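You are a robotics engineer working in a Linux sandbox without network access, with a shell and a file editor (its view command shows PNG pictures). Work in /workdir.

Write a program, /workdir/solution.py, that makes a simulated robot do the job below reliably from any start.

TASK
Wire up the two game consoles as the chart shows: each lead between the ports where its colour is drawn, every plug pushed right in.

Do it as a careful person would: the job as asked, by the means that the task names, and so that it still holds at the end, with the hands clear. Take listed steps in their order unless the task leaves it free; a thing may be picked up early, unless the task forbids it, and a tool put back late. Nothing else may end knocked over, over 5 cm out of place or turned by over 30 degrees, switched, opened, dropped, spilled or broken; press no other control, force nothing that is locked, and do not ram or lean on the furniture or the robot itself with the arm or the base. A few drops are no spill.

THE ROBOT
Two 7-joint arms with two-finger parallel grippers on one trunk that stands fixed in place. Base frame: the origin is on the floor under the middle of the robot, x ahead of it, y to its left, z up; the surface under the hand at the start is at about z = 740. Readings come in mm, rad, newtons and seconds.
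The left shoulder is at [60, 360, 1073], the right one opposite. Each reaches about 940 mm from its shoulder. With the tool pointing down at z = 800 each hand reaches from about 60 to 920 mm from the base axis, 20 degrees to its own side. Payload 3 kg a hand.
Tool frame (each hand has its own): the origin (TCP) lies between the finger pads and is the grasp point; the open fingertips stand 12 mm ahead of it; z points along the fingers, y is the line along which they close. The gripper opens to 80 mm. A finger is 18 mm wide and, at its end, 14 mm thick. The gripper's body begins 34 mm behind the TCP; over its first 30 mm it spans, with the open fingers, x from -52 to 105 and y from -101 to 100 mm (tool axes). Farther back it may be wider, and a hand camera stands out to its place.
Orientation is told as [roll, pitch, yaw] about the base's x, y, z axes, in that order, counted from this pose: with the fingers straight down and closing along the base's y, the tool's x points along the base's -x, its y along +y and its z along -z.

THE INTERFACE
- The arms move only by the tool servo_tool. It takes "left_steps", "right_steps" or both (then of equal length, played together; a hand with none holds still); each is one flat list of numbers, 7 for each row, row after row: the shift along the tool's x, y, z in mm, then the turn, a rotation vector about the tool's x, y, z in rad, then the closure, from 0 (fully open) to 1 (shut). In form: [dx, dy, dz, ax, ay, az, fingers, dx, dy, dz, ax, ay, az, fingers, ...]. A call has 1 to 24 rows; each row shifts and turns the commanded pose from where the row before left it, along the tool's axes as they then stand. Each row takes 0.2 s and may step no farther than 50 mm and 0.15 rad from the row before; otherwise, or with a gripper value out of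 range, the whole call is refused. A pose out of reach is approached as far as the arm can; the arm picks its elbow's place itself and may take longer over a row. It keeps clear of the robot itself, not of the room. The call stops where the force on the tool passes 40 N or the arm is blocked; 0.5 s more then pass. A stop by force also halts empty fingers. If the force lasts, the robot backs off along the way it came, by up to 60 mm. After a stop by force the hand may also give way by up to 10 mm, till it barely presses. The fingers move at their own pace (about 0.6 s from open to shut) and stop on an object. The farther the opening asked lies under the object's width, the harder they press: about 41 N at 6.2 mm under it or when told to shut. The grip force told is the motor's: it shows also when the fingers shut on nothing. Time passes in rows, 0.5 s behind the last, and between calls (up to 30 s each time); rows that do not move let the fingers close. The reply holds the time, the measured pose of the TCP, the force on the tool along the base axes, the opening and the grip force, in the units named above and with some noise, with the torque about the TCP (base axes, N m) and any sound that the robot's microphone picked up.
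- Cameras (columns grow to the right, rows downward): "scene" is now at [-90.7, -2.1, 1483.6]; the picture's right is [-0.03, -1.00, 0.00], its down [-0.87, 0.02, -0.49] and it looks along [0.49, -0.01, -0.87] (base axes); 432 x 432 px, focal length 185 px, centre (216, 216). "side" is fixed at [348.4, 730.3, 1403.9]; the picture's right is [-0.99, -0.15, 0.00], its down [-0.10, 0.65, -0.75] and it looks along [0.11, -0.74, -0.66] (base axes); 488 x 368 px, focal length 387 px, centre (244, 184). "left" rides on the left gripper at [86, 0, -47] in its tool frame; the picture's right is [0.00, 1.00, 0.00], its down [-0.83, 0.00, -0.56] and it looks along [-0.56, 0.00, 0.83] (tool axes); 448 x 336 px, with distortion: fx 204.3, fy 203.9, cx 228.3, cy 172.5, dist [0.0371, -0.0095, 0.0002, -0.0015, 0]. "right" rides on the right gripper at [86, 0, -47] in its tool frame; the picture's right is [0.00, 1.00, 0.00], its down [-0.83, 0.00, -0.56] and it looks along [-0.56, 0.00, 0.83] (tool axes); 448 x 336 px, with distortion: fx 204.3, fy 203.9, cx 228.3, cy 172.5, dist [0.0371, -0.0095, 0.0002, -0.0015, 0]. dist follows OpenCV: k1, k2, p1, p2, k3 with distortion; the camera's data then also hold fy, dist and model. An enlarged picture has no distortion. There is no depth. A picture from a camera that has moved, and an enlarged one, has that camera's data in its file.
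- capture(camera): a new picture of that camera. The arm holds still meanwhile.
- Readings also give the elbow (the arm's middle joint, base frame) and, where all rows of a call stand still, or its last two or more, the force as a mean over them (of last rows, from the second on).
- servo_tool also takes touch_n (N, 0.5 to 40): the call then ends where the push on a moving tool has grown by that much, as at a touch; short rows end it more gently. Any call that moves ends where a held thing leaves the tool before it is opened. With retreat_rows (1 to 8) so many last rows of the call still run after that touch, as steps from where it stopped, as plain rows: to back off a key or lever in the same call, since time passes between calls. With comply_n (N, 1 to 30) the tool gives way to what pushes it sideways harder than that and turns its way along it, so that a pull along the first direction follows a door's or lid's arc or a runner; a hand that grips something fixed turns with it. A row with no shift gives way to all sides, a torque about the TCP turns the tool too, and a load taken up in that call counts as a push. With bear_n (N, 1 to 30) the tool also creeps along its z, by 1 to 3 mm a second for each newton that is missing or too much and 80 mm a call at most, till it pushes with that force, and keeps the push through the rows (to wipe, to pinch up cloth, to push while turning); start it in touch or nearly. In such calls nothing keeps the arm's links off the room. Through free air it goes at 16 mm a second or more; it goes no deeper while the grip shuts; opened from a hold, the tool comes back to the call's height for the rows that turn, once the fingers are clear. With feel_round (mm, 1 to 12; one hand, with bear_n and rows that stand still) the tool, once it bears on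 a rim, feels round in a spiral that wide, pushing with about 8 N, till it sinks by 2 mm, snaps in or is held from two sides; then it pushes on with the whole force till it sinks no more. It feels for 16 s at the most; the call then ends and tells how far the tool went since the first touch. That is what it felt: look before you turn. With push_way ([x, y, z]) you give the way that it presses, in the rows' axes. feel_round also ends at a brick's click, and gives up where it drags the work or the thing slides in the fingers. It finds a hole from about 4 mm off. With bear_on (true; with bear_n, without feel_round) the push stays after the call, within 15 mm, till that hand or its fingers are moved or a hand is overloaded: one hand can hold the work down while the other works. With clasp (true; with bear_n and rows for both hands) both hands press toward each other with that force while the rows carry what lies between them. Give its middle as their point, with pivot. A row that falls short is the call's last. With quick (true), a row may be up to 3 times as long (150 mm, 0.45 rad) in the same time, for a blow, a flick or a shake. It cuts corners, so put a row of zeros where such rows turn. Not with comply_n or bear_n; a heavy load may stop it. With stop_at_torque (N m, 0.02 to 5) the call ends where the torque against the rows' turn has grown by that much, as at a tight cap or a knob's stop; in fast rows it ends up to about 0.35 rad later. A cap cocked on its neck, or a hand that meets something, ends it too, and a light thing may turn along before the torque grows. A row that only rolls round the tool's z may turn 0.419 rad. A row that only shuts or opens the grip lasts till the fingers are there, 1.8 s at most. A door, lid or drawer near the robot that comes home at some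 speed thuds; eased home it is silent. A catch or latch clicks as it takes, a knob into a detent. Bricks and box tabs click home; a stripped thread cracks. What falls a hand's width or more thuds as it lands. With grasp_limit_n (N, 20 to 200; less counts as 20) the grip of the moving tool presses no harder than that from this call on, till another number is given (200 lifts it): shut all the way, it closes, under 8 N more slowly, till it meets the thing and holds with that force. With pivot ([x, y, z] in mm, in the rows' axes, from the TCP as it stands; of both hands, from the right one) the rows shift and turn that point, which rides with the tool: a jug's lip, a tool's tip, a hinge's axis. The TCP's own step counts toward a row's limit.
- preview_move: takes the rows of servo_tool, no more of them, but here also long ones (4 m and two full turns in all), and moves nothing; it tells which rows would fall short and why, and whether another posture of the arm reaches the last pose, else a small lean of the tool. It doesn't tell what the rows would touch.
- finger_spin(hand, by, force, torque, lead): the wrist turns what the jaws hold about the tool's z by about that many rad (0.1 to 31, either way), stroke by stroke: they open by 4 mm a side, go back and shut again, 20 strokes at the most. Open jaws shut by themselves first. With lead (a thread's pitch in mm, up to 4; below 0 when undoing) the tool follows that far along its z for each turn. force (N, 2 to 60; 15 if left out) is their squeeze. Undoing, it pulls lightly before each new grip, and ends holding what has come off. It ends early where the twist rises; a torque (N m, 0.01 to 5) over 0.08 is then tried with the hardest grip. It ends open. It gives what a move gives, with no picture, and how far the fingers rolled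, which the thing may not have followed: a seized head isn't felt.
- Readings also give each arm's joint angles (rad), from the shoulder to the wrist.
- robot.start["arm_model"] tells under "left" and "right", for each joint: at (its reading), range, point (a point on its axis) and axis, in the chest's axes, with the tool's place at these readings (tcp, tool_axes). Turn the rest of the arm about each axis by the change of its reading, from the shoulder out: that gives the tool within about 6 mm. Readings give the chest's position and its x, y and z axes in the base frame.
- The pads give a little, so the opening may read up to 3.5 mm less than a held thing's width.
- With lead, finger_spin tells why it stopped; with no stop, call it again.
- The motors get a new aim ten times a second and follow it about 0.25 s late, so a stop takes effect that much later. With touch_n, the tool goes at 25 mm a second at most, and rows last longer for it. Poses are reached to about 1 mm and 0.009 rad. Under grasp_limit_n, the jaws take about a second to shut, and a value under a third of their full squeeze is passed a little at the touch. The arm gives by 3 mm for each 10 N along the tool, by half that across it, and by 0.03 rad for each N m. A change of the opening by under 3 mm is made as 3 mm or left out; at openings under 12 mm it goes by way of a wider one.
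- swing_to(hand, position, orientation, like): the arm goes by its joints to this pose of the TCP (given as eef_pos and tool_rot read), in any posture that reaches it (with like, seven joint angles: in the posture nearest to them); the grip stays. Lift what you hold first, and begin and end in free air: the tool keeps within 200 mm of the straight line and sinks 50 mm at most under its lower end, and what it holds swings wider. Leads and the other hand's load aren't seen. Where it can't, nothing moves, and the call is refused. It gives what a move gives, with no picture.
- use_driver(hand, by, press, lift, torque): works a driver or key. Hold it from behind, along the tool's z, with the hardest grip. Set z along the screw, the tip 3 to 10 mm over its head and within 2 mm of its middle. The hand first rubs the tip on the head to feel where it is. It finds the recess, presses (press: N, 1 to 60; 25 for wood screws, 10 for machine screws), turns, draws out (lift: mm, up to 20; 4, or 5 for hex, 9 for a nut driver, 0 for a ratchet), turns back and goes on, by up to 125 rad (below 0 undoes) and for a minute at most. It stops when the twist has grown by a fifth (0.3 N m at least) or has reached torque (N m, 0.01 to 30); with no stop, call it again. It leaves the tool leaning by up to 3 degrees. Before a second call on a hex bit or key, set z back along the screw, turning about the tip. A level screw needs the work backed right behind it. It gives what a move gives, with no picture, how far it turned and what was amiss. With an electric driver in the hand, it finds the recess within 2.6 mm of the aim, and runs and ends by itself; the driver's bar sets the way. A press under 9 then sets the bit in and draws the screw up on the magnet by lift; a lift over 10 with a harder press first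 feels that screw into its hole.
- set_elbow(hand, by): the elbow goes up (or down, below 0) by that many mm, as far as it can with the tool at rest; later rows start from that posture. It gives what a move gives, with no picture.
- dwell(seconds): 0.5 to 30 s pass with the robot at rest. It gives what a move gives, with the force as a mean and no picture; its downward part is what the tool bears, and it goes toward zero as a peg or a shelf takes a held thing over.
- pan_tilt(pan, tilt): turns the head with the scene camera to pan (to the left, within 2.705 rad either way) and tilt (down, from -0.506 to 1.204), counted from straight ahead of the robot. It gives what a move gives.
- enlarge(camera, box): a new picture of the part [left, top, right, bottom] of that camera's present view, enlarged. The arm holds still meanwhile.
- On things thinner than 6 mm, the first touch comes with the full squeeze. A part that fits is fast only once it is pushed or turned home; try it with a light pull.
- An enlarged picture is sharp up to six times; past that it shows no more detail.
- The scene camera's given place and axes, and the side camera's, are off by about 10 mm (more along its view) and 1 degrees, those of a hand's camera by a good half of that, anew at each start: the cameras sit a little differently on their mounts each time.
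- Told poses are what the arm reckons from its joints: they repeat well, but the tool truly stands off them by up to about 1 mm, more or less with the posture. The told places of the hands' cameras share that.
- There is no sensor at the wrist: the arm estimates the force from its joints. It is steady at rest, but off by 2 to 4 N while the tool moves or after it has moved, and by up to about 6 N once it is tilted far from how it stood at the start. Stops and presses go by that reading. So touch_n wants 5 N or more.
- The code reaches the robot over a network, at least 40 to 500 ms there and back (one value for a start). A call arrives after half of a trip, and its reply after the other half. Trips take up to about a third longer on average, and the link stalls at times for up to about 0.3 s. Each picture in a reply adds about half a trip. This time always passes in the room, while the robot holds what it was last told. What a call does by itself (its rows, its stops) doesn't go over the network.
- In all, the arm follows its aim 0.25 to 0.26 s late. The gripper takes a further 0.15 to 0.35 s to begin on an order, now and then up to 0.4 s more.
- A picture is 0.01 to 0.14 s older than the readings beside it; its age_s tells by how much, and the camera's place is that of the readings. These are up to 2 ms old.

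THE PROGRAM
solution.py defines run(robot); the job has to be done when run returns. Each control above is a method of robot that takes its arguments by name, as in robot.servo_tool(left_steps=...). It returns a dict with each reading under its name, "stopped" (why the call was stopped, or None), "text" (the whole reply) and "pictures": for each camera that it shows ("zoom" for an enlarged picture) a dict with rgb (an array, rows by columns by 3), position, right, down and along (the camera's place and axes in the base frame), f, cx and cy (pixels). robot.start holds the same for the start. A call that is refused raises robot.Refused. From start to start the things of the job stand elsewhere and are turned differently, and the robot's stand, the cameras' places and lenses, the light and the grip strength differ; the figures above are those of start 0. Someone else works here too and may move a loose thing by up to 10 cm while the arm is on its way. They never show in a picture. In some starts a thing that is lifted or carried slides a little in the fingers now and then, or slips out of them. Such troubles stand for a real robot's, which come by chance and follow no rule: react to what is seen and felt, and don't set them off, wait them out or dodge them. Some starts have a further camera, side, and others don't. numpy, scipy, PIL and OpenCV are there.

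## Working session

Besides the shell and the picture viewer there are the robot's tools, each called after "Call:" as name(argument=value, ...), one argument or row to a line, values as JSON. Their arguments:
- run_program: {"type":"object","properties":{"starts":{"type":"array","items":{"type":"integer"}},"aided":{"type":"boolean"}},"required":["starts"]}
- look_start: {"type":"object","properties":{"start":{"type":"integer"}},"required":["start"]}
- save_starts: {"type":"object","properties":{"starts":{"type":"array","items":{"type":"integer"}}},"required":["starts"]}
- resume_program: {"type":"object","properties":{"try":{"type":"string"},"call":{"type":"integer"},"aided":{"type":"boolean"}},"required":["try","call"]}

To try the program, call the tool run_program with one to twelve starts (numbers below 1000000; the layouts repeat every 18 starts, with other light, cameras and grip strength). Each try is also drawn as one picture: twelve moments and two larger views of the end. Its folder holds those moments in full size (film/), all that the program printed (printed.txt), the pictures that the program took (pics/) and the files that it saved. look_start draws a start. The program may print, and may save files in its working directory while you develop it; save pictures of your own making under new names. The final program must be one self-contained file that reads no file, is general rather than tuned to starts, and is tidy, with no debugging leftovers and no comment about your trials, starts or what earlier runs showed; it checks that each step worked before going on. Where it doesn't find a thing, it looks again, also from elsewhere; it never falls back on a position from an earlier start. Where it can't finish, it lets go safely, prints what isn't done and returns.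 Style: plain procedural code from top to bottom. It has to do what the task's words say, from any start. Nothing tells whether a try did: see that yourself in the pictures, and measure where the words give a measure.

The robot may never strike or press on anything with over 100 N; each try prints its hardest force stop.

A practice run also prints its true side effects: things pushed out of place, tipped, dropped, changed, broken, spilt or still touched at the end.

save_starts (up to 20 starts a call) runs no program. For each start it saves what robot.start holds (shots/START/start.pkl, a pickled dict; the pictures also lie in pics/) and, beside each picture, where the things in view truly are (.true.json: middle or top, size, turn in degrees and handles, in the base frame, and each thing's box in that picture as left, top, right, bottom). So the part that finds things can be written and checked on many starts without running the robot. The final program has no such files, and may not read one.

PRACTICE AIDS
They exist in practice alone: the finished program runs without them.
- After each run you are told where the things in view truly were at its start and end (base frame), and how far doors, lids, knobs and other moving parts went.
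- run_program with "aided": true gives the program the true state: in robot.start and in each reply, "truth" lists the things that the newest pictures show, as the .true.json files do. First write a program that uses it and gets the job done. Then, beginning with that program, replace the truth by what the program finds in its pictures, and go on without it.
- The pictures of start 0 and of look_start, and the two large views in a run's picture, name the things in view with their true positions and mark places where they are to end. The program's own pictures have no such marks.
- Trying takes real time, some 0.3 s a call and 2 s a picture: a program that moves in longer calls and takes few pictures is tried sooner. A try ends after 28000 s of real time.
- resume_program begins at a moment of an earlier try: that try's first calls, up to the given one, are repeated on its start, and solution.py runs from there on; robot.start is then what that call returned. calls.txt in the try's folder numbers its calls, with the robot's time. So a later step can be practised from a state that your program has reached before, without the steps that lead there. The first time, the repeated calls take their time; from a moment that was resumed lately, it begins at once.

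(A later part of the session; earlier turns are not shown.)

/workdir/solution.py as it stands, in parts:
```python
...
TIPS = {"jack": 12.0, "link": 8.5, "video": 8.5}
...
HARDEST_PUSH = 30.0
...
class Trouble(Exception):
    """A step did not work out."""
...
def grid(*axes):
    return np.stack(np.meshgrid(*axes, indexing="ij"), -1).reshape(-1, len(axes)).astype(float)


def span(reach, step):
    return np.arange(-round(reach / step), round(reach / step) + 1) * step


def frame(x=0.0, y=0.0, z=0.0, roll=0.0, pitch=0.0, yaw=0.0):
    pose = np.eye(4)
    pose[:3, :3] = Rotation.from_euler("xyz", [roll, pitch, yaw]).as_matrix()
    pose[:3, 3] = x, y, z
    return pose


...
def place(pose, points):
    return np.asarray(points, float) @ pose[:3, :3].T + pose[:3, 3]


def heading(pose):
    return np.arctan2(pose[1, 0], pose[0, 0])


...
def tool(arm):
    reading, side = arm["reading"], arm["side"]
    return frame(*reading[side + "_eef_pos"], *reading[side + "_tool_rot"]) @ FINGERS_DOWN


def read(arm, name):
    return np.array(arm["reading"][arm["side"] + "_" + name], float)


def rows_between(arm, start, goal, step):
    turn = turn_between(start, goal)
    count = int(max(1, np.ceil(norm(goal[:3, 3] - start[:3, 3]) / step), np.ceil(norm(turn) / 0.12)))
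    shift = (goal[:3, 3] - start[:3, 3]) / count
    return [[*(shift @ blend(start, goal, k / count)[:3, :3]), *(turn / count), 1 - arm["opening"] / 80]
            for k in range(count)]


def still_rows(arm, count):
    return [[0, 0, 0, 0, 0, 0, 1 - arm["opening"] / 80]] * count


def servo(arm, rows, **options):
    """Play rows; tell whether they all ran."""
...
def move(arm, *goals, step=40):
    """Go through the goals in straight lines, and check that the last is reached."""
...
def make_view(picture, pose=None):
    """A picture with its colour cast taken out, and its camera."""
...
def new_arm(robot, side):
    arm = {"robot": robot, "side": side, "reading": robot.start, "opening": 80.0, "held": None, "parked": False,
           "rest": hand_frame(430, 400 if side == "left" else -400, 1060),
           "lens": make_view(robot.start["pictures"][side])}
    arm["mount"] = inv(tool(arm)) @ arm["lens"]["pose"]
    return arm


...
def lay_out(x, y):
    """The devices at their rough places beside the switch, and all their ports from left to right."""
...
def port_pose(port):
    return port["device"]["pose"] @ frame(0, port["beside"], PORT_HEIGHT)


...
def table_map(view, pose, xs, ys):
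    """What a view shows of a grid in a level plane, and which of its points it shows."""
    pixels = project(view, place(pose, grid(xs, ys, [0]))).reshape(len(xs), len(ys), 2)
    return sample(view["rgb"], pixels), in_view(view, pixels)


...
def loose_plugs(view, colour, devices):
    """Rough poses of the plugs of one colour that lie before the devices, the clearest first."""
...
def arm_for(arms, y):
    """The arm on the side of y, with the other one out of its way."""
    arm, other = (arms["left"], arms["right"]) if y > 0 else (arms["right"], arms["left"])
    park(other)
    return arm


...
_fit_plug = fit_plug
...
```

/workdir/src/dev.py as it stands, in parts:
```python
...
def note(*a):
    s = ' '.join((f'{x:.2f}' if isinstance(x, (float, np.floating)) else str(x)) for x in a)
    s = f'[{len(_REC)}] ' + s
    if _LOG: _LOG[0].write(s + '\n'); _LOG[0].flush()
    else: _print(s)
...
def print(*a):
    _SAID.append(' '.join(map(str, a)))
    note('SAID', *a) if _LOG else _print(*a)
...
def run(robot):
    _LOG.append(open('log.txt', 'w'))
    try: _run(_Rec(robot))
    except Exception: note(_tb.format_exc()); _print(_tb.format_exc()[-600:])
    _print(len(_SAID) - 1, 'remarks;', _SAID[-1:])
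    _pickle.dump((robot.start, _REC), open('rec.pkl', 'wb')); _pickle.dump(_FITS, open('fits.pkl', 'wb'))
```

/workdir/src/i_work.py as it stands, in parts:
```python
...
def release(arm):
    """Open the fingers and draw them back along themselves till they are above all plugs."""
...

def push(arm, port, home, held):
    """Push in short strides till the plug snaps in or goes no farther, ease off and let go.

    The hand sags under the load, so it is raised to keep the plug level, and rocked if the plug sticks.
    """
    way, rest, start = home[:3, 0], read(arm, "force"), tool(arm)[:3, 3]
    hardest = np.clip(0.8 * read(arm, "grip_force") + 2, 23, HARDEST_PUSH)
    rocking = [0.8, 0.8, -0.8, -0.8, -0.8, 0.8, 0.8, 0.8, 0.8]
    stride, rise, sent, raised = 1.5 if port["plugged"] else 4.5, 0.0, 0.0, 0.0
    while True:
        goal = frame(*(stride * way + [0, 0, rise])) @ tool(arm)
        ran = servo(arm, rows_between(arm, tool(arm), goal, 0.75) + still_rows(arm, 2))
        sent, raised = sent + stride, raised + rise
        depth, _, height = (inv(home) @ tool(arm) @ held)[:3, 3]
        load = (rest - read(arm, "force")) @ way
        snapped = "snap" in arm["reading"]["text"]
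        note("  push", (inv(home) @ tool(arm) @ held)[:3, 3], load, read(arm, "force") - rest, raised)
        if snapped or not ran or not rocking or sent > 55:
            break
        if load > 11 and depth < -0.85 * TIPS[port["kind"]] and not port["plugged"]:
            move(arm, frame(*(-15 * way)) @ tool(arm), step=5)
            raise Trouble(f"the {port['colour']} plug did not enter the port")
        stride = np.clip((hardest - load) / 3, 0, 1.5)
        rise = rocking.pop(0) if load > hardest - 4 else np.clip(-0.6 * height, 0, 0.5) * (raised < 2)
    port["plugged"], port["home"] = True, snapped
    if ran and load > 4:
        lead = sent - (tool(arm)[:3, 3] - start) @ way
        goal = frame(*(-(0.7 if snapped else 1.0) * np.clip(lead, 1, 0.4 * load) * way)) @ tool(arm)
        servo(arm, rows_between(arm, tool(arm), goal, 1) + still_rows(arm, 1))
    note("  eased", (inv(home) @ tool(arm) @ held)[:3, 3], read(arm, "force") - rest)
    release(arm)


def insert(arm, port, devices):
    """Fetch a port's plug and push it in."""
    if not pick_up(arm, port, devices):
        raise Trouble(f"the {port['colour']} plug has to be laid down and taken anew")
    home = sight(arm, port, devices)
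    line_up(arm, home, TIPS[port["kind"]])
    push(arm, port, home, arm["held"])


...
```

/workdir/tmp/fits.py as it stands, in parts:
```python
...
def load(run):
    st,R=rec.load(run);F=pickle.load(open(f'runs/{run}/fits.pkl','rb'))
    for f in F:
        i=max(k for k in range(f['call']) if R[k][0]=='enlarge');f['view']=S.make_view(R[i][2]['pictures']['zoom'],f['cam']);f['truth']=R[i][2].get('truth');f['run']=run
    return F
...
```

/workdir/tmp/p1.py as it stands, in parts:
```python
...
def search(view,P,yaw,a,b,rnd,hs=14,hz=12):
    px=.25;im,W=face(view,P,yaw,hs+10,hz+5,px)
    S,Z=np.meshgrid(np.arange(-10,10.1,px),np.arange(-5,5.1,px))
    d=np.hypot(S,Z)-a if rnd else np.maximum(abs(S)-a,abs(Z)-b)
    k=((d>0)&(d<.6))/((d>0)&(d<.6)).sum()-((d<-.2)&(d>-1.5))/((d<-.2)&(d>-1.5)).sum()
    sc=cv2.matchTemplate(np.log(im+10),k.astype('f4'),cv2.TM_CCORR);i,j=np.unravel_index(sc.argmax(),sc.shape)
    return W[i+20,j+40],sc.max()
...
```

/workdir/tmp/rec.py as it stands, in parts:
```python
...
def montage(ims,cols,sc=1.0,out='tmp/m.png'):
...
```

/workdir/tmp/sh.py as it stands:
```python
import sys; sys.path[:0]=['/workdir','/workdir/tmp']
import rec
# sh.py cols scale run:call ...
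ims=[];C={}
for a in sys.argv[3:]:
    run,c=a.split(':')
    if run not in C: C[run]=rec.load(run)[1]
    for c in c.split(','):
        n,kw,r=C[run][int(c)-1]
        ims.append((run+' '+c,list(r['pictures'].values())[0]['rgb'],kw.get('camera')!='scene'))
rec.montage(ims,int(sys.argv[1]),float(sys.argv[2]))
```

```bash
cd /workdir && cat runs/01[57]_*/log.txt runs/021_*/log.txt | grep TROUBLE | sed -E 's/^\[[0-9]+\] TROUBLE //; s/(green|blue|white|yellow|red) //; s/ in the .* port is/ .. is/' | cut -c1-70 | sort | uniq -c | sort -rn; grep -H 'TROUBLE.*\(slid\|do not hold\|way\)' runs/01[57]_*/log.txt runs/021_*/log.txt | cut -c1-120; python3 - <<'E'
import re,glob,numpy as np
L={}
for f in glob.glob('/workdir/runs/021*/log.txt'):
    cur=None
    for l in open(f):
        m=re.search(r'===== (.*) (\w+) (left|right) (\d)',l)
        if m: cur=[];L.setdefault(m[1],[]).append(cur)
        m=re.search(r'push \[(.*?)\] (\S+)',l)
        if m: cur.append([*map(float,m[1].split()),float(m[2])])
for k,v in L.items(): print(k,' '.join(f"{np.array(p)[np.abs(np.array(p)[:,1]).argmax(),1]:.1f}" for p in v if p))
E
```

```text
     69 the switch was not made out
     28 the plug is not where it seemed to be
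     26 the plug .. is not home
     13 the plug lies where it cannot be taken
      6 the plug has slid in the fingers
      5 the right hand did not get where it was sent
      4 the right hand was stopped: stopped in row 2 (right hand): the force o
      1 the switch IN 1 port was not made out
      1 the right hand cannot be lifted
      1 the plug has to be laid down and taken anew
      1 the plug did not go into the speaker AUDIO port
      1 the plug did not go into the grey console VIDEO port
      1 letting go the right hand did not get where it was sent
runs/015_start18/log.txt:[83] TROUBLE the green plug has slid in the fingers
runs/015_start2/log.txt:[278] TROUBLE the yellow plug has slid in the fingers
runs/017_start22/log.txt:[209] TROUBLE the white plug has slid in the fingers
runs/017_start36/log.txt:[83] TROUBLE the green plug has slid in the fingers
runs/021_start38/log.txt:[250] TROUBLE the yellow plug has slid in the fingers
runs/021_start38/log.txt:[370] TROUBLE the red plug has slid in the fingers
grey console LINK -0.8 -0.5 -0.4 0.3 0.1 -0.5 -0.3 0.2 -0.3 -0.2 -0.3 0.3
cream console LINK -0.3 -0.1 -0.4 0.4 0.3 -0.3 -0.7 0.8 -0.8 -0.4 -0.4 -0.4
cream console VIDEO -0.2 -0.4 -0.3 -0.6 -0.5 -0.7 -0.7 -0.4 -0.3 -0.5 -0.4 -0.7
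switch IN 1 0.5 -0.1 -0.6 -0.8 -0.6 0.7 -0.4 -0.3 0.4 -0.5 -0.7 -0.4
switch OUT 0.4 0.2 0.5 0.3 0.4 0.4 0.3 -1.2 0.5 0.8 0.6 -0.3
monitor VIDEO 0.1 0.3 -0.7 0.4 0.3 0.3 0.4 -0.1 0.4 0.4 0.3
grey console VIDEO 0.1 0.2 -0.3 0.2 -0.4 0.5 0.3 5.0 2.2 0.3 -0.3 0.6
switch IN 2 -0.7 0.2 0.4 -0.3 0.7 0.4 -0.5 0.5 0.3 -0.4 0.4 0.6
switch AUDIO 0.4 0.2 0.3 0.7 0.5 0.2 -0.1 0.3 0.2 -0.2 0.4 0.4
speaker AUDIO -4.3 -2.2 -0.3 0.3 -0.3 -2.2 -5.5 -3.4 -1.8 -0.9 0.4 0.2 0.3 -4.5 -5.4 -5.5 -4.9 -0.3
```

```bash
cd /workdir && cat tmp/mk.sh tmp/exp1.py build.sh; sed -n 396,400p runs/021_start38/calls.txt | cut -c1-200
```

```text
mk () 
{ 
    cat src/[a-z]_*.py src/dev.py tmp/exp1.py > solution.py;
    echo "PARAMS = $1" >> solution.py
}

def push2(arm, home, stride, mode):
    way = home[:3, 0]
    rest, start = read(arm, "force"), tool(arm)[:3, 3]
    load, side, stalls = 0.0, 0.0, 0
    for k in range(60):
        plug = tool(arm) @ arm["held"]
        along, across, _ = (inv(home) @ plug)[:3, 3]
        pitch = yaw = 0
        if load > 17 or stalls:
            stalls += 1
            if mode & 2:
                pitch, yaw = 0.03 * np.sin(stalls * np.pi / 3), -np.copysign(0.1, heading(home)) * np.sin(stalls * np.pi / 8)
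        aim = blend(plug, home @ frame(along, across, 0, pitch=pitch, yaw=yaw), 0.6)
        shift = home @ [stride, 0.12 * np.sign(side) * max(abs(side) - 1.5, 0), 0, 0]
        ran = servo(arm, rows_between(arm, tool(arm), frame(*shift[:3]) @ aim @ inv(arm["held"]), 0.75) + still_rows(arm, 2))
        load, side, up = (read(arm, "force") - rest) @ home[:3, :3] * [-1, 1, 1]
        stride = np.clip((25 - load) / 5, -0.5, 1.0)
        snapped = "snap" in arm["reading"]["text"]
        t = [x for x in arm["reading"].get("truth", []) if x["name"] == COL + " plug"]
        t.sort(key=lambda x: norm(np.array(x["centre"]) - tool(arm)[:3, 3]))
        _print((inv(home) @ tool(arm) @ arm["held"])[:3, 3].round(1), "%.1f %.1f %.1f" % (load, side, up), (100 * turn_between(home, tool(arm) @ arm["held"])).round()[1:], [(*map(int, x["centre"]), int(x["yaw"]), x["tilt"]) for x in t[:1] + sorted([x for x in arm["reading"]["truth"] if x["name"] == "green plug"], key=lambda x: -x["centre"][1])[:1]], "SNAP" * snapped)
        if snapped or not ran or stalls > 16:
            break

def run(robot):
    global COL
    SIDE, COL, HELD, YAW, LINED, MODE = PARAMS
    arm = {"robot": robot, "side": SIDE, "reading": robot.start, "opening": 0.0, "held": HELD}
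    home = frame(*(tool(arm) @ HELD)[:3, 3], yaw=YAW) @ frame(*-np.array(LINED))
    push2(arm, home, 4.5, MODE)
#!/bin/bash
cd /workdir
if [ "$1" = final ]; then cat src/[a-z]_*.py | grep -v '^ *note(' > solution.py; else cat src/[a-z]_*.py src/dev.py > solution.py; fi
python3 -m py_compile solution.py
396 510.2 s servo_tool
397 511.1 s servo_tool
398 512.1 s servo_tool
399 514.4 s servo_tool
400 516.0 s servo_tool
```

```bash
cd /workdir && cp -r src src_021 && cat >> src/dev.py <<'E'
_STATES = {}
_G = {}
_wire_up = wire_up
def wire_up(arms, devices, ports):
    _G.update(arms=arms, devices=devices, ports=ports)
    try: _wire_up(arms, devices, ports)
    finally: _pickle.dump(_STATES, open('states.pkl', 'wb'))
_attempt = attempt
def attempt(*a):
    if _G: _STATES[len(_REC)] = _pickle.dumps(({s: {k: v for k, v in arm.items() if k not in ('robot',)} | {'lens': arm['lens'], 'reading': None} for s, arm in _G['arms'].items()}, _G['devices'], _G['ports']))
    return _attempt(*a)
E
./build.sh && cp solution.py tmp/sol021.py && cat > tmp/state.py <<'E'
# replay a recorded run on the code it ran with, to get states.pkl
import sys,os,pickle,importlib,shutil; sys.path[:0]=['/workdir/tmp']
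S=importlib.import_module(sys.argv[1]);run=sys.argv[2]
st,R=pickle.load(open(f'/workdir/runs/{run}/rec.pkl','rb'))
class Rb:
    start=st;i=0
    class Refused(Exception): pass
    def __getattr__(s,n):
        def call(**kw):
            m,_,r=R[Rb.i];Rb.i+=1
            assert m==n,(Rb.i,m,n)
            if isinstance(r,str): raise Rb.Refused(r)
            return r
        return call
d=f'/tmp/replay_{run}';os.makedirs(d,exist_ok=True);os.chdir(d)
S.run(Rb());shutil.copy('states.pkl',f'/workdir/runs/{run}/states.pkl');print(run,Rb.i,len(R),sorted(S._STATES))
os.remove('rec.pkl')
E
nproc; for s in 38 42 44 53; do (timeout 550 python3 tmp/state.py sol021 021_start$s 2>&1 | tail -2) & done; wait; ls -la runs/021_start38/ | head -20
```

```text
2
2 remarks; ['All ten plugs are home.']
021_start44 454 454 [25, 27, 29, 32, 34, 36, 69, 102, 136, 168, 199, 235, 268, 300, 334, 393, 423, 442, 444, 446, 449, 451]
5 remarks; ['All ten plugs are home.']
021_start38 555 555 [25, 27, 29, 32, 34, 36, 68, 100, 132, 166, 199, 235, 254, 287, 319, 353, 374, 438, 469, 499, 501, 503, 506, 508, 511, 543, 545, 547, 550, 552]
5 remarks; ['All ten plugs are home.']
021_start53 446 446 [25, 27, 30, 32, 34, 36, 68, 99, 131, 166, 198, 234, 268, 276, 291, 307, 319, 354, 391, 393, 396, 398, 400, 402, 434, 436, 439, 441, 443]
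17 remarks; ['Not done: monitor VIDEO']
021_start42 591 591 [25, 27, 29, 32, 34, 36, 68, 101, 135, 167, 198, 206, 217, 235, 248, 283, 315, 349, 388, 390, 392, 395, 397, 400, 415, 430, 448, 458, 460, 462, 465, 467, 470, 476, 492, 507, 517, 519, 521, 524, 526, 529, 546, 561, 572]
total 192796
drwxr-xr-x  4 agent agent      4096 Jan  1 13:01 .
drwxr-xr-x 66 agent agent      4096 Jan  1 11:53 ..
-rw-r--r--  1 agent agent     12314 Jan  1  1970 calls.txt
drwxr-xr-x  2 agent agent      4096 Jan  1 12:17 film
-rw-r--r--  1 agent agent   1076753 Jan  1  1970 film.png
-rw-r--r--  1 agent agent   5856154 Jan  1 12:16 fits.pkl
-rw-r--r--  1 agent agent     23940 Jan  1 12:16 log.txt
drwxr-xr-x  2 agent agent     12288 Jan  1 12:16 pics
-rw-r--r--  1 agent agent        39 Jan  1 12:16 printed.txt
-rw-r--r--  1 agent agent  45035306 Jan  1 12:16 rec.pkl
-rw-r--r--  1 agent agent     57005 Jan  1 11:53 solution.py
-rw-r--r--  1 agent agent 145316814 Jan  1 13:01 states.pkl
```

```bash
cd /workdir && df -h . | tail -1 && python3 - <<'E'
import pickle,numpy as np
for s in (38,42,44,53):
    p=f'runs/021_start{s}/states.pkl';D=pickle.load(open(p,'rb'))
    for k in D:
        arms,dev,ports=pickle.loads(D[k])
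        for a in arms.values(): a['lens']=dict(a['lens'],rgb=np.zeros(a['lens']['rgb'].shape[:2]+(0,)),light=None)
        D[k]=pickle.dumps((arms,dev,ports))
    pickle.dump(D,open(p,'wb'))
s=open('src/dev.py').read()
s=s.replace("{'lens': arm['lens'], ","{'lens': dict(arm['lens'], rgb=np.zeros(arm['lens']['rgb'].shape[:2] + (0,)), light=None), ")
open('src/dev.py','w').write(s)
s=open('src/i_work.py').read()
a=s.index('def push(');b=s.index('def insert(')
s=s[:a]+'''def push(arm, port, home, held):
    """Push in short strides till the plug snaps in or goes no farther, ease off and let go.

    The hand sags under the load, so it is raised to keep the plug level, and rocked if the plug sticks.
    A device that stands askew swings about its back when it is pushed, and the hand swings with it.
    """
    rest, way, length = read(arm, "force"), home[:3, 0], port["device"]["size"][0]
    hardest = np.clip(0.8 * read(arm, "grip_force") + 2, 23, HARDEST_PUSH)
    rocking = [0.8, 0.8, -0.8, -0.8, -0.8, 0.8, 0.8, 0.8, 0.8]
    stride, rise, swing, raised = 1.5 if port["plugged"] else 4.5, 0.0, 0.0, 0.0
    aim = depth = (tool(arm) @ held - home)[:3, 3] @ way
    for _ in range(80):
        back = frame(*place(home, [depth + length, 0, 0]))
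        turn = back @ frame(yaw=swing) @ inv(back)
        home, aim, raised = turn @ home, aim + stride, raised + rise
        way = home[:3, 0]
        goal = frame(*(stride * way + [0, 0, rise])) @ turn @ tool(arm)
        ran = servo(arm, rows_between(arm, tool(arm), goal, 0.75) + still_rows(arm, 2))
        depth, aside, height = (tool(arm) @ held - home)[:3, 3] @ frame(yaw=heading(home))[:3, :3]
        load = (rest - read(arm, "force")) @ way
        snapped = "snap" in arm["reading"]["text"]
        note("  push", np.array([depth, aside, height]), load, read(arm, "force") - rest, raised, heading(home))
        if snapped or not ran or not rocking or aim > 50:
            break
        if load > 11 and depth < -0.85 * TIPS[port["kind"]] and not port["plugged"]:
            move(arm, frame(*(-15 * way)) @ tool(arm), step=5)
            raise Trouble(f"the {port['colour']} plug did not enter the port")
        stride = np.clip((hardest - load) / 3, 0, 1.5)
        swing = np.clip(-aside / length, -0.02, 0.02) if abs(aside) > 1.1 and load > 8 else 0.0
        rise = rocking.pop(0) if load > hardest - 4 and not swing else np.clip(-0.6 * height, 0, 0.5) * (raised < 2)
    if ran and load > 4:
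        goal = frame(*(-(0.7 if snapped else 1.0) * np.clip(aim - depth, 1, 0.4 * load) * way)) @ tool(arm)
        servo(arm, rows_between(arm, tool(arm), goal, 1) + still_rows(arm, 1))
    port["plugged"], port["home"] = True, snapped or "snap" in arm["reading"]["text"]
    note("  eased", (inv(home) @ tool(arm) @ held)[:3, 3], read(arm, "force") - rest)
    release(arm)


'''+s[b:]
open('src/i_work.py','w').write(s)
E
cat > tmp/res.sh <<'E'
#!/bin/bash
# res.sh RUN CALL "port name" side : solution.py that goes on from a saved state with attempts on one port
cd /workdir; ./build.sh
python3 - "$@" <<'P'
import sys,pickle,base64,zlib
run,call,names=sys.argv[1],int(sys.argv[2]),sys.argv[3].split(',')
D=pickle.load(open(f'runs/{run}/states.pkl','rb'))
blob=base64.b64encode(zlib.compress(D[call]))
open('solution.py','a').write(f'''
def _run(robot):
    import base64,zlib
    arms,devices,ports=_pickle.loads(zlib.decompress(base64.b64decode({blob!r})))
    r=robot.dwell(seconds=0.5)
    for arm in arms.values(): arm.update(robot=robot,reading=r)
    for port in ports: port.setdefault("misses", 0)
    for name in {names!r}:
        port=next(p for p in ports if p["name"]==name)
        for number in range(4):
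            if port["home"]: break
            arm=arm_for(arms,port_pose(port)[1,3])
            note("=====", port["name"], port["colour"], arm["side"], number)
            attempt(connect,arm,port,devices)
        print(name,port["home"])
''')
P
E
chmod +x tmp/res.sh; tmp/res.sh 021_start38 374 "speaker AUDIO"
```

```text
/dev/vda        252G  5.7G   76G   7% /
```

Call:
resume_program(
  try="021_start38",
  call=374,
  aided=true,
)

```text
start 38: the program ran to its end; ended at 574 s after 65 calls; force stops 0; side effects: none; picture: runs/022_start38/film.png
truly, at the start (base frame, mm): yellow lead middle [347.0, 132.0, 740.0]; yellow plug middle [438.0, 354.0, 746.0], turned -77.0 degrees; yellow plug middle [527.0, -26.0, 746.0], turned -77.0 degrees; green lead middle [403.0, 224.0, 743.0]; green plug middle [464.0, 301.0, 745.0], turned -69.0 degrees; green plug middle [500.0, 208.0, 745.0], turned -69.0 degrees; blue lead middle [467.0, 118.0, 743.0]; blue plug middle [557.0, 150.0, 746.0], turned -100.0 degrees; blue plug middle [542.0, 58.0, 746.0], turned -100.0 degrees; red lead middle [384.0, -239.0, 742.0]; red plug middle [566.0, -101.0, 746.0], turned -105.0 degrees; red plug middle [473.0, -449.0, 746.0], turned -105.0 degrees; white lead middle [454.0, -265.0, 743.0]; white plug middle [511.0, -181.0, 746.0], turned -67.0 degrees; white plug middle [554.0, -284.0, 746.0], turned -67.0 degrees; small monitor middle [725.0, -268.0, 841.0], turned -90.0 degrees
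truly, at the end (base frame, mm): yellow lead middle [467.0, 179.0, 750.0]; yellow plug middle [609.0, 380.0, 774.0], turned -89.0 degrees; yellow plug middle [610.0, -9.0, 774.0], turned -90.0 degrees; green lead middle [526.0, 261.0, 762.0]; green plug middle [610.0, 310.0, 774.0], turned -90.0 degrees; green plug middle [609.0, 210.0, 774.0], turned -90.0 degrees; blue lead middle [527.0, 93.0, 763.0]; blue plug middle [609.0, 140.0, 774.0], turned -90.0 degrees; blue plug middle [610.0, 47.0, 774.0], turned -90.0 degrees; red lead middle [475.0, -253.0, 751.0]; red plug middle [611.0, -70.0, 774.0], turned -90.0 degrees; red plug middle [612.0, -458.0, 774.0], turned -92.0 degrees; white lead middle [527.0, -181.0, 758.0]; white plug middle [609.0, -126.0, 773.0], turned -91.0 degrees; white plug middle [608.0, -238.0, 774.0], turned -90.0 degrees; speaker middle [691.0, -458.0, 826.0], turned -90.0 degrees
2 remarks; ['speaker AUDIO True']
```

```bash
cd /workdir && cut -c1-150 runs/022_start38/log.txt
```

```text
[1] ===== speaker AUDIO red right 0
[5] front speaker [ 602.97 -436.8 ] -0.20 0.50 0.97
[5] ports speaker AUDIO 0.50 0.40 0.30 0.02
[7] loose red [ 547.08 -422.04] -0.13 0.98
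[7] loose red [ 477.21 -416.08] 3.14 0.56
[7] loose red [ 564.21 -419.08] 0.00 0.56
[12] hover red [ 545.47 -420.83] -0.12 [-1.75  1.  ] 0.96 spot [ 534.81 -463.  ]
[13] grip 0.50 0.77 23.00 [-18.69   0.    22.11] True
[16] closed 10.4 25.5 0.15 [ 0.7 -0.5  1.8]
[20] held red [ 2.55 -0.1  -0.89] [-0.   -0.08 -0.19] 1.00 lack 0 roll 0.00
[20] port speaker AUDIO [-0.   -0.13 -0.48] [ 603.56 -436.43  772.82] 0.50 1.00
[25] lined [-13.56  -0.18  -0.38] [ 1.9 -0.3  0. ] [-1.99 -0.98  2.1   2.36  2.15  0.55 -1.35]
[26]   push [-9.86  0.08 -0.34] 3.18 [-3.   1.2  0.3] 0.00 -0.20
[27]   push [-8.77  0.1   0.27] 5.55 [-5.3  1.8 -0.5] 0.20 -0.20
[28]   push [-7.31  0.07  0.1 ] 6.52 [-6.1  2.7  0.4] 0.20 -0.20
[29]   push [-5.31 -0.23  0.1 ] 6.91 [-6.5  2.7  0. ] 0.20 -0.20
[30]   push [-4.81 -0.2   0.17] 10.01 [-9.5  3.5  0. ] 0.20 -0.20
[31]   push [-4.46 -0.02  0.11] 12.19 [-11.7   3.6   0.1] 0.20 -0.20
[32]   push [-3.34  0.01  0.01] 14.03 [-13.6   3.5   0.3] 0.20 -0.20
[33]   push [-1.4  -0.06  0.01] 13.95 [-13.6   3.1  -0.5] 0.20 -0.20
[34]   push [ 0.05 -0.68  0.01] 14.34 [-13.9   3.6   0.2] 0.20 -0.20
[35]   push [ 1.7  -0.85 -0.05] 15.03 [-14.6   3.6   0.9] 0.20 -0.20
[36]   push [ 4.35 -0.65  0.17] 10.39 [-10.2   2.    0.3] 0.23 -0.20
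[37]   push [ 5.33 -0.44  0.17] 11.72 [-11.6   1.8   0.3] 0.23 -0.20
[38]   push [ 7.49 -0.06  0.27] 11.15 [-11.2   0.9  -0.4] 0.23 -0.20
[39]   push [ 9.1  -0.41  0.27] 11.79 [-11.6   2.1  -0.4] 0.23 -0.20
[40]   push [10.68 -0.08  0.27] 11.91 [-11.5   3.2  -0.2] 0.23 -0.20
[41]   push [11.98 -0.54  0.37] 11.59 [-11.3   2.6  -0.6] 0.23 -0.20
[42]   push [12.03 -0.57  0.35] 17.26 [-17.   3.   0.] 0.23 -0.20
[43]   push [13.91 -2.87  0.06] 16.34 [-16.5   0.9   0.6] 0.23 -0.20
[44]   push [14.78 -1.78  0.16] 18.66 [-18.7   1.5   1. ] 0.23 -0.18
[45]   push [16.83 -2.24 -0.04] 16.56 [-16.8   0.    0.4] 0.23 -0.17
[46]   push [18.18 -1.66 -0.28] 16.39 [-16.7  -0.8   1.2] 0.26 -0.15
[47]   push [19.84 -2.16 -0.1 ] 16.48 [-16.7  -0.4   0. ] 0.42 -0.14
[48]   push [20.9  -1.71  0.1 ] 15.18 [-15.2   0.8  -0.1] 0.49 -0.12
[49]   push [23.17 -1.77  0.33] 17.20 [-17.2   0.9  -0.2] 0.49 -0.11
[50]   push [24.6  -1.21  0.3 ] 15.69 [-15.7   0.6  -0.3] 0.49 -0.10
[51]   push [25.68 -1.71  0.1 ] 15.56 [-15.7  -1.   -0.8] 0.49 -0.09
[52]   push [27.42 -1.37  0.36] 14.07 [-14.1   0.1  -0.5] 0.49 -0.07
[53]   push [27.63  0.13  0.36] 19.10 [-18.9   3.8   1.1] 0.49 -0.06
[54] heard: snap
[54]   push [29.01  0.11  0.3 ] 18.85 [-18.7   3.   -0.6] 1.29 -0.06
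[55]   eased [29.18  0.14  0.47] [-10.4   1.8   0.4]
[61] front speaker [ 624.44 -441.02] -0.01 0.36 0.67
[61] lettering speaker [ 624.11 -449.02] -0.01 0.35
[61] SAID Looking again: the lettering of the speaker was not found.
[63] front speaker [ 624.72 -441.09] -0.00 0.38 0.76
[63] lettering speaker [ 615.67 -397.05] -0.00 0.21
[63] SAID Looking again: the lettering of the speaker was not found.
[65] front speaker [ 624.81 -441.1 ] -0.01 0.37 0.74
[65] lettering speaker [ 625.16 -458.35] -0.01 0.95
[65] in port speaker AUDIO [-0.78  0.05  0.  ] 1.00
[65] SAID speaker AUDIO True
```

```bash
cd /workdir; python3 tmp/sh.py 4 0.65 022_start38:5,61,63,65
```

```text
(no output)
```

View /workdir/tmp/m.png

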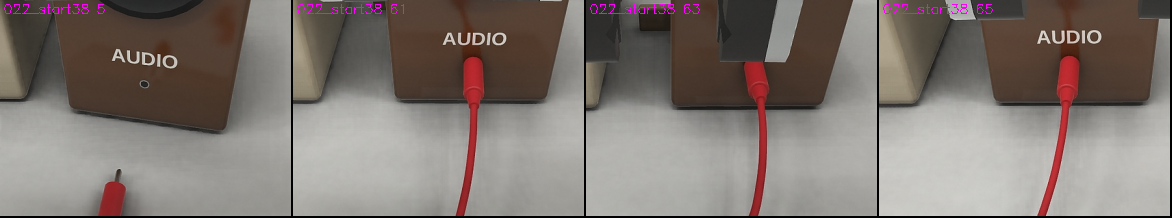

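```bash
cd /workdir && python3 - <<'E'
s=open('src/i_work.py').read()
s=s.replace('''    rest, way, length = read(arm, "force"), home[:3, 0], port["device"]["size"][0]
''','''    device, rest, way = port["device"], read(arm, "force"), home[:3, 0]
    length = device["size"][0]
''')
s=s.replace('''        home, aim, raised = turn @ home, aim + stride, raised + rise
        way = home[:3, 0]
''','''        home, device["pose"] = turn @ home, turn @ device["pose"]
        way, aim, raised = home[:3, 0], aim + stride, raised + rise
''')
s=s.replace('''    port["plugged"], port["home"] = True, snapped or "snap" in arm["reading"]["text"]
''','''    port["plugged"], port["home"] = True, snapped or "snap" in arm["reading"]["text"]
    device["pose"] = device["pose"] @ frame(max(depth, 0))
''')
open('src/i_work.py','w').write(s)
E
./build.sh; cat > tmp/wd.py <<'E'
# dataset of overview and hover pictures with truth
import sys,glob,re,pickle,copy; sys.path[:0]=['/workdir','/workdir/tmp']
import solution as S,rec,numpy as np
O=[];H=[]
for d in sorted(glob.glob('runs/01[57]_*')+glob.glob('runs/021_*')):
    run=d[5:];st,R=rec.load(run)[:2]
    class Rb: start=st
    arms={h:S.new_arm(Rb,h) for h in('left','right')}
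    L=open(d+'/log.txt').read().split('\n')
    for l in L:
        m=re.search(r'calib (\w+) \[(.*?)\]',l)
        if m: arms[m[1]]['mount']=arms[m[1]]['mount']@S.frame(*(np.array(m[2].split(),float)/[1,1,1,100,100,100]))
    def view(c):
        i=max(k for k in range(c) if R[k][0]=='enlarge');r=R[i][2];a=arms[R[i][1]['camera']]
        j=max(k for k in range(c) if not isinstance(R[k][2],str) and 'left_eef_pos' in R[k][2]);a['reading']=R[j][2]
        return r['pictures']['zoom'],S.tool(a)@a['mount'],r['truth']
    dev=None;seen=set();n=0
    for l in L:
        m=re.match(r'\[(\d+)\] switch (\S+) (\S+)',l)
        if m: dev,ports=S.lay_out(float(m[2]),float(m[3]))
        m=re.match(r'\[\d+\] chart (\[.*\])',l)
        if m:
            for p,c in zip(ports,eval(m[1])): p['colour']=c
        m=re.match(r'\[\d+\] (?:front|lettering) (.*?) \[(.*?)\] (\S+)',l)
        if m: next(x for x in dev if x['name']==m[1])['pose']=S.frame(*map(float,m[2].split()),740,yaw=float(m[3]))
        m=re.match(r'\[(\d+)\] loose (\w+)',l)
        if m and m[1] not in seen and len(seen)<22:
            seen.add(m[1]);pic,pose,T=view(int(m[1]))
            for p in ports: p['plugged']=any(t['name']==p['colour']+' plug' and np.linalg.norm(np.array(t['centre'])-S.place(S.port_pose(p),[-15,0,0]))<14 for t in T)
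            O.append(dict(run=run,call=int(m[1]),colour=m[2],pic=pic,pose=pose,truth=[t for t in T if 'plug' in t['name']],devices=copy.deepcopy(dev)))
        m=re.match(r'\[(\d+)\] hover (\w+) \[(.*?)\] (\S+) \[(.*?)\] (\S+)',l)
        if m:
            pic,pose,T=view(int(m[1]))
            H.append(dict(run=run,call=int(m[1]),colour=m[2],pic=pic,pose=pose,truth=[t for t in T if 'plug' in t['name']],xy=np.array(m[3].split(),float),yaw=float(m[4]),off=np.array(m[5].split(),float),share=float(m[6])))
pickle.dump((O,H),open('tmp/wd.pkl','wb'));print(len(O),len(H),sum(h['colour']=='white' for h in H))
E
time python3 tmp/wd.py
```

```text
420 399 86
real	0m7.380s
user	0m3.950s
sys	0m1.772s
```

```bash
cd /workdir && cat > tmp/w1.py <<'E'
import sys,pickle; sys.path[:0]=['/workdir','/workdir/tmp']
import solution as S,numpy as np,cv2
from multiprocessing import Pool
S.note=lambda *a:0
O,H=pickle.load(open('tmp/wd.pkl','rb'))
def one(i):
    o=O[i];v=S.make_view(o['pic'],o['pose'])
    col='white' if sys.argv[1]=='white' else o['colour']
    P=S.loose_plugs(v,col,o['devices'])
    T=[t for t in o['truth'] if t['name']==col+' plug' and t['centre'][2]<760]
    tr=[];fa=[]
    for p in P:
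        c=S.place(p['pose'],[-15,0,0])[:2]
        ok=[t for t in T if np.linalg.norm(np.array(t['centre'][:2])-c)<10 and np.cos(np.radians(t['yaw']+90)-S.heading(p['pose']))>0.9]
        (tr if ok else fa).append((round(p['score'],2),c.round().tolist()))
    need=[t for t in T if abs(t['centre'][1]-o['pose'][1,3])<130] if col==o['colour'] else []
    miss=[t['centre'] for t in need if not any(np.linalg.norm(np.array(t['centre'][:2])-c)<10 for _,c in tr)]
    return i,tr,fa,miss
if __name__=='__main__':
    idx=[i for i,o in enumerate(O) if (o['colour']=='white' or i%3==0 if sys.argv[1]=='white' else o['colour']!='white' and i%2==0)]
    R=Pool(2).map(one,idx)
    t=np.array([s for i,tr,fa,m in R for s,_ in tr if O[i]['colour']=='white' or sys.argv[1]!='white']);f=np.array([max([s for s,_ in fa],default=0) for i,tr,fa,m in R])
    print(len(idx),'true',np.percentile(t,[0,2,5,10,25,50]),'false',np.percentile(f,[50,75,90,95,98,100]))
    print('low true',sorted((s,O[i]['run'],O[i]['call'],c) for i,tr,fa,m in R for s,c in tr if O[i]['colour']=='white' or sys.argv[1]!='white')[:6])
    print('high false',sorted(((s,O[i]['run'],O[i]['call'],c) for i,tr,fa,m in R for s,c in fa),reverse=True)[:8])
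    print('missed',[(O[i]['run'],O[i]['call'],m) for i,tr,fa,m in R if m])
E
time OMP_NUM_THREADS=1 python3 tmp/w1.py white
```

```text
200 true [0.82 0.91 0.92 0.93 0.94 0.95] false [0.75 0.79 0.81 0.84 0.87 0.9 ]
low true [(0.82, '015_start5', 200, [542.0, -106.0]), (0.85, '021_start41', 202, [541.0, -107.0]), (0.91, '015_start13', 172, [444.0, -249.0]), (0.91, '015_start9', 226, [458.0, -240.0]), (0.92, '015_start9', 172, [473.0, -144.0]), (0.92, '017_start19', 171, [463.0, -247.0])]
high false [(0.9, '015_start2', 441, [607.0, -74.0]), (0.89, '015_start2', 403, [611.0, -34.0]), (0.88, '015_start13', 298, [482.0, 320.0]), (0.87, '021_start1', 40, [405.0, 169.0]), (0.87, '017_start21', 207, [502.0, 110.0]), (0.87, '015_start1', 40, [404.0, 169.0]), (0.86, '017_start36', 227, [502.0, 58.0]), (0.86, '015_start17', 72, [409.0, -12.0])]
missed []
real	1m14.620s
user	2m19.641s
sys	0m5.108s
```

```bash
cd /workdir && cat > tmp/w2.py <<'E'
import sys,pickle; sys.path[:0]=['/workdir','/workdir/tmp']
import solution as S,numpy as np,cv2
from multiprocessing import Pool
S.note=lambda *a:0
O,H=pickle.load(open('tmp/wd.pkl','rb'))
def one(i):
    o=O[i];v=S.make_view(o['pic'],o['pose'])
    T=[t for t in o['truth'] if t['name']=='white plug' and t['centre'][2]<760];out=[]
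    for p in S.loose_plugs(v,'white',o['devices']):
        c=S.place(p['pose'],[-15,0,0])[:2]
        ok=any(np.linalg.norm(np.array(t['centre'][:2])-c)<10 and np.cos(np.radians(t['yaw']+90)-S.heading(p['pose']))>0.9 for t in T)
        rgb,sh=S.table_map(v,p['pose']@S.frame(z=2.4),np.arange(-60.,26),S.span(28,1))
        out.append((i,ok,p['score'],rgb,p['pose']))
    return out
if __name__=='__main__':
    idx=[i for i,o in enumerate(O) if (o['colour']=='white' or i%3==0)]
    R=sum(Pool(2).map(one,idx),[]);pickle.dump(R,open('tmp/w2.pkl','wb'))
    import rec
    T=sorted([r for r in R if r[1]],key=lambda r:r[2]);F=sorted([r for r in R if not r[1]],key=lambda r:-r[2])
    rec.montage([('%.2f'%r[2],r[3][::-1,::-1],0) for r in T[:10]+T[10::len(T)//10][:10]+F[:20]],10,1.9)
E
OMP_NUM_THREADS=1 python3 tmp/w2.py
```

```text
(no output)
```

View /workdir/tmp/m.png

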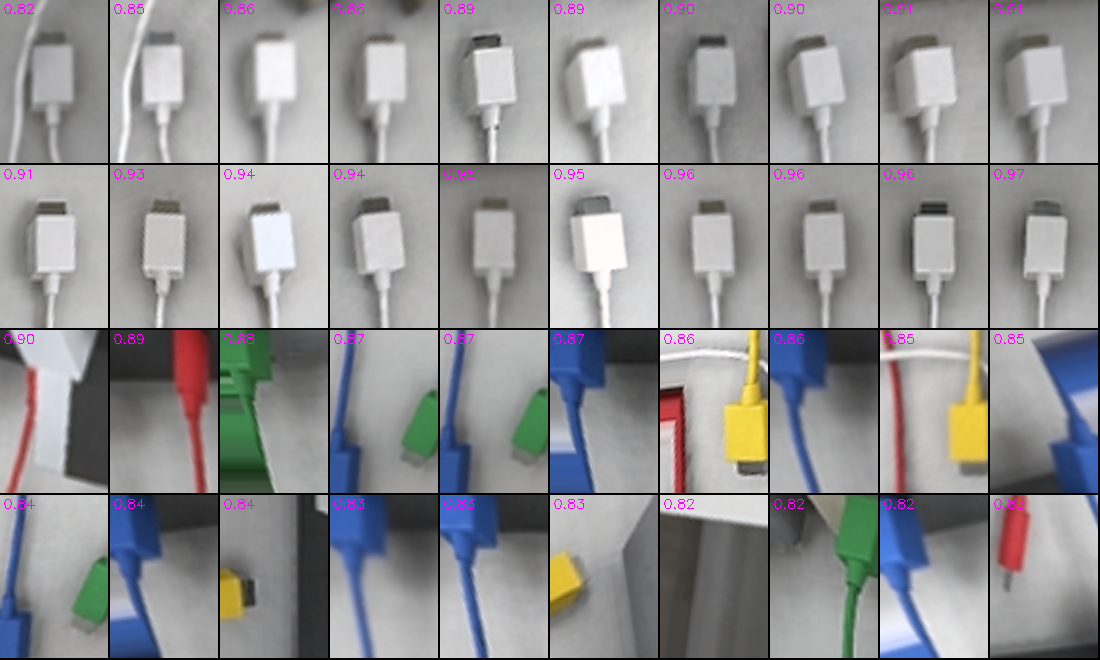

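```bash
cd /workdir && cat > tmp/w3.py <<'E'
import sys,pickle; sys.path[:0]=['/workdir','/workdir/tmp']
import numpy as np
np.set_printoptions(precision=3,suppress=True,linewidth=200)
R=pickle.load(open('tmp/w2.pkl','rb'))
def feats(rgb):
    L=np.log(rgb.mean(2)+10)
    def box(x0,x1,y0,y1): return L[x0+60:x1+61,y0+28:y1+29]
    body=np.median(box(-26,-4,-7,7))
    # darkest line beside, tip
    left=body-box(-26,-6,11,19).mean(0).min();right=body-box(-26,-6,-19,-11).mean(0).min()
    tip=body-box(0,10,-4,4).mean(1).min()
    cord=box(-46,-37,-6,6).mean(0);cord=cord.max()-max(box(-44,-36,6,13).mean(0).min(),box(-44,-36,-13,-6).mean(0).min())
    tint=np.ptp(rgb[34:57,21:36].mean((0,1)))/rgb[34:57,21:36].mean()
    return [left,right,tip,cord,box(-26,-4,-7,7).std(),tint]
T=np.array([feats(r[3]) for r in R if r[1]]);F=np.array([feats(r[3]) for r in R if not r[1]])
print(len(T),len(F));print(np.percentile(T,[0,1,5,50,99,100],axis=0));print(np.percentile(F,[5,50,90,99],axis=0))
for w in ([1,1,1,1],[1,1,.5,1]):
    t=(T[:,:4]*w).min(1);f=(F[:,:4]*w).min(1);print(np.sort(t)[:8],np.sort(f)[::-1][:12])
i=np.argsort(-F[:,:4].min(1))[:10];print(F[i])
import rec
FF=[r for r in R if not r[1]];TT=[r for r in R if r[1]];j=np.argsort(T[:,:4].min(1))[:10]
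rec.montage([('%.2f'%r[2],r[3][::-1,::-1],0) for r in [TT[k] for k in j]+[FF[k] for k in i]],10,1.9)
E
python3 tmp/w3.py
```

```text
165 500
[[0.3   0.157 0.532 0.181 0.001 0.001]
 [0.345 0.201 0.559 0.2   0.002 0.001]
 [0.41  0.218 0.624 0.216 0.005 0.004]
 [0.547 0.407 0.801 0.377 0.01  0.009]
 [0.784 0.556 1.388 0.548 0.032 0.094]
 [1.022 0.562 1.538 0.564 0.039 0.115]]
[[ 0.019  0.021 -0.068  0.004  0.015  0.002]
 [ 0.382  0.331  0.222  0.079  0.071  0.01 ]
 [ 0.741  0.72   0.878  0.341  0.173  0.056]
 [ 1.804  1.164  1.04   0.616  0.259  0.143]]
[0.157 0.181 0.196 0.199 0.201 0.202 0.205 0.209] [0.246 0.241 0.237 0.23  0.177 0.176 0.153 0.147 0.142 0.142 0.14  0.135]
[0.157 0.181 0.196 0.199 0.201 0.202 0.205 0.209] [0.179 0.17  0.142 0.14  0.134 0.132 0.131 0.131 0.131 0.13  0.129 0.129]
[[0.592 1.066 0.34  0.246 0.05  0.048]
 [0.413 0.558 0.241 0.351 0.219 0.024]
 [0.237 0.604 0.245 0.341 0.084 0.   ]
 [0.553 0.931 0.358 0.23  0.051 0.04 ]
 [0.741 0.28  0.227 0.177 0.041 0.016]
 [0.596 0.217 0.176 0.217 0.034 0.01 ]
 [0.153 0.72  0.192 0.163 0.106 0.004]
 [0.227 0.434 0.161 0.147 0.05  0.002]
 [0.142 0.719 0.3   0.201 0.11  0.01 ]
 [0.142 0.651 0.197 0.174 0.071 0.01 ]]
```

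View /workdir/tmp/m.png

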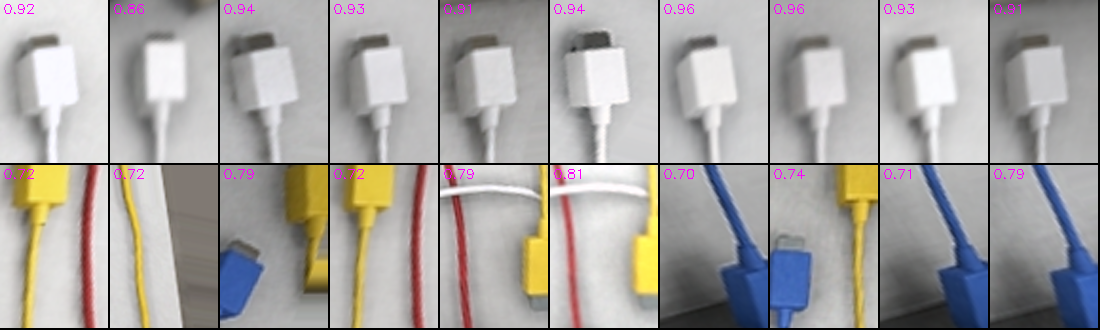

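```bash
cd /workdir && cat > tmp/w4.py <<'E'
import sys,pickle; sys.path[:0]=['/workdir','/workdir/tmp']
import solution as S,numpy as np,cv2
np.set_printoptions(precision=2,suppress=True,linewidth=200)
S.note=lambda *a:0
O,H=pickle.load(open('tmp/wd.pkl','rb'));R2=pickle.load(open('tmp/w2.pkl','rb'))
pc=S.plug_contrast
def truthpose(h,xy):
    T=[t for t in h['truth'] if t['name']==h['colour']+' plug' and t['centre'][2]<760]
    for t in T:
        p=S.frame(*t['centre'],yaw=np.radians(t['yaw']+90))@S.frame(16)
        if np.linalg.norm(p[:2,3]-xy)<12: return p
ch=S.grid(S.span(8,1),S.span(7,1),[0],[0],[0],S.span(0.2,0.05))
bias={}
for h in H:
    p=truthpose(h,h['xy'])
    if p is not None and h['colour'] in('blue','yellow','green') and h['share']>.9: bias.setdefault(h['run'],[]).append(h['xy']-p[:2,3])
for name,fn in (('old',pc),('signed.5',lambda v,c:-.5*v['light']),('signed.8',lambda v,c:-.8*v['light']),('signed1.5',lambda v,c:-1.5*v['light'])):
    S.plug_contrast=fn;tr=[];fa=[];er=[]
    for h in H:
        if h['colour']!='white': continue
        v=S.make_view(h['pic'],h['pose']);rough=S.frame(*h['xy'],746,yaw=h['yaw'])@S.frame(*-h['off'])
        p,sh=S._fit_plug(v,'white',rough,ch,[5,5,0,0,0,.15]);t=truthpose(h,rough[:2,3])
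        if t is None: fa.append(sh)
        else: tr.append(sh);er.append([*(p[:2,3]-t[:2,3]-np.median(bias[h['run']],0)),100*(S.heading(p)-S.heading(t))])
    print(name,'true',np.sort(tr)[:10],np.median(tr),'false',np.sort(fa)[::-1]);print('   err',np.percentile(np.abs(er),[50,90,100],axis=0).T.tolist())
    if name=='old': continue
    tr=[];fa=[];V={}
    for i,ok,sc,_,pose in R2:
        if i not in V: V={i:S.make_view(O[i]['pic'],O[i]['pose'])}
        if sc<.7 and not ok: continue
        p,sh=S._fit_plug(V[i],'white',pose,S.grid(S.span(3,1),S.span(2,1),[0],[0],[0],S.span(.1,.1)),[3,3,0,0,0,.1]);(tr if ok else fa).append(sh)
    print('   overview true',np.sort(tr)[:10],np.median(tr),'false',np.sort(fa)[::-1][:10])
E
time python3 tmp/w4.py
```

```text
old true [0.56 0.58 0.64 0.69 0.79 0.8  0.8  0.81 0.83 0.86] 0.9662921348314607 false [0.61 0.57 0.56 0.55 0.54 0.51 0.49 0.44 0.4  0.4  0.4 ]
   err [[0.7162347802790805, 1.6096793689042614, 4.3251586458350175], [0.5951163352622189, 1.271487985304356, 2.780500482497971], [0.301295166283172, 0.8248816158734902, 1.0706507970797732]]
signed.5 true [0.44 0.49 0.52 0.55 0.55 0.57 0.58 0.6  0.61 0.63] 0.8202247191011236 false [0.49 0.39 0.26 0.24 0.24 0.19 0.18 0.16 0.13 0.09 0.01]
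   err [[0.7040305482398423, 1.4847352840541994, 2.6357891427122695], [0.5724447526552012, 1.2935176948017415, 2.4189631747851057], [0.44237807407490615, 1.1264111561108165, 2.3897747411505854]]
   overview true [0.53 0.54 0.54 0.55 0.6  0.6  0.6  0.6  0.61 0.61] 0.9139784946236559 false [0.62 0.55 0.54 0.51 0.51 0.48 0.47 0.47 0.45 0.45]
signed.8 true [0.51 0.53 0.55 0.6  0.6  0.61 0.62 0.66 0.66 0.69] 0.8764044943820225 false [0.47 0.35 0.35 0.27 0.26 0.26 0.22 0.21 0.19 0.16 0.12]
   err [[0.6615723977313905, 1.5071247376827168, 2.5990287445010836], [0.5946354468033803, 1.2767814012636163, 2.6060176981151106], [0.46127976171521645, 1.189693257764868, 1.566513854288376]]
   overview true [0.53 0.54 0.59 0.59 0.61 0.61 0.62 0.62 0.62 0.62] 0.9239130434782609 false [0.64 0.57 0.57 0.56 0.54 0.52 0.52 0.51 0.5  0.5 ]
signed1.5 true [0.49 0.53 0.62 0.64 0.65 0.65 0.66 0.7  0.71 0.72] 0.8764044943820225 false [0.49 0.39 0.35 0.34 0.34 0.3  0.3  0.27 0.24 0.22 0.16]
   err [[0.6609910752256951, 1.510090931126093, 2.573134256669732], [0.586306255636174, 1.303422681394551, 2.5929864182238025], [0.45642326089841423, 1.0837051691895796, 1.4995208877397859]]
   overview true [0.54 0.55 0.61 0.62 0.62 0.62 0.62 0.62 0.62 0.63] 0.9239130434782609 false [0.67 0.63 0.6  0.58 0.57 0.57 0.56 0.55 0.54 0.54]
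real	0m44.532s
user	0m42.715s
sys	0m2.366s
```

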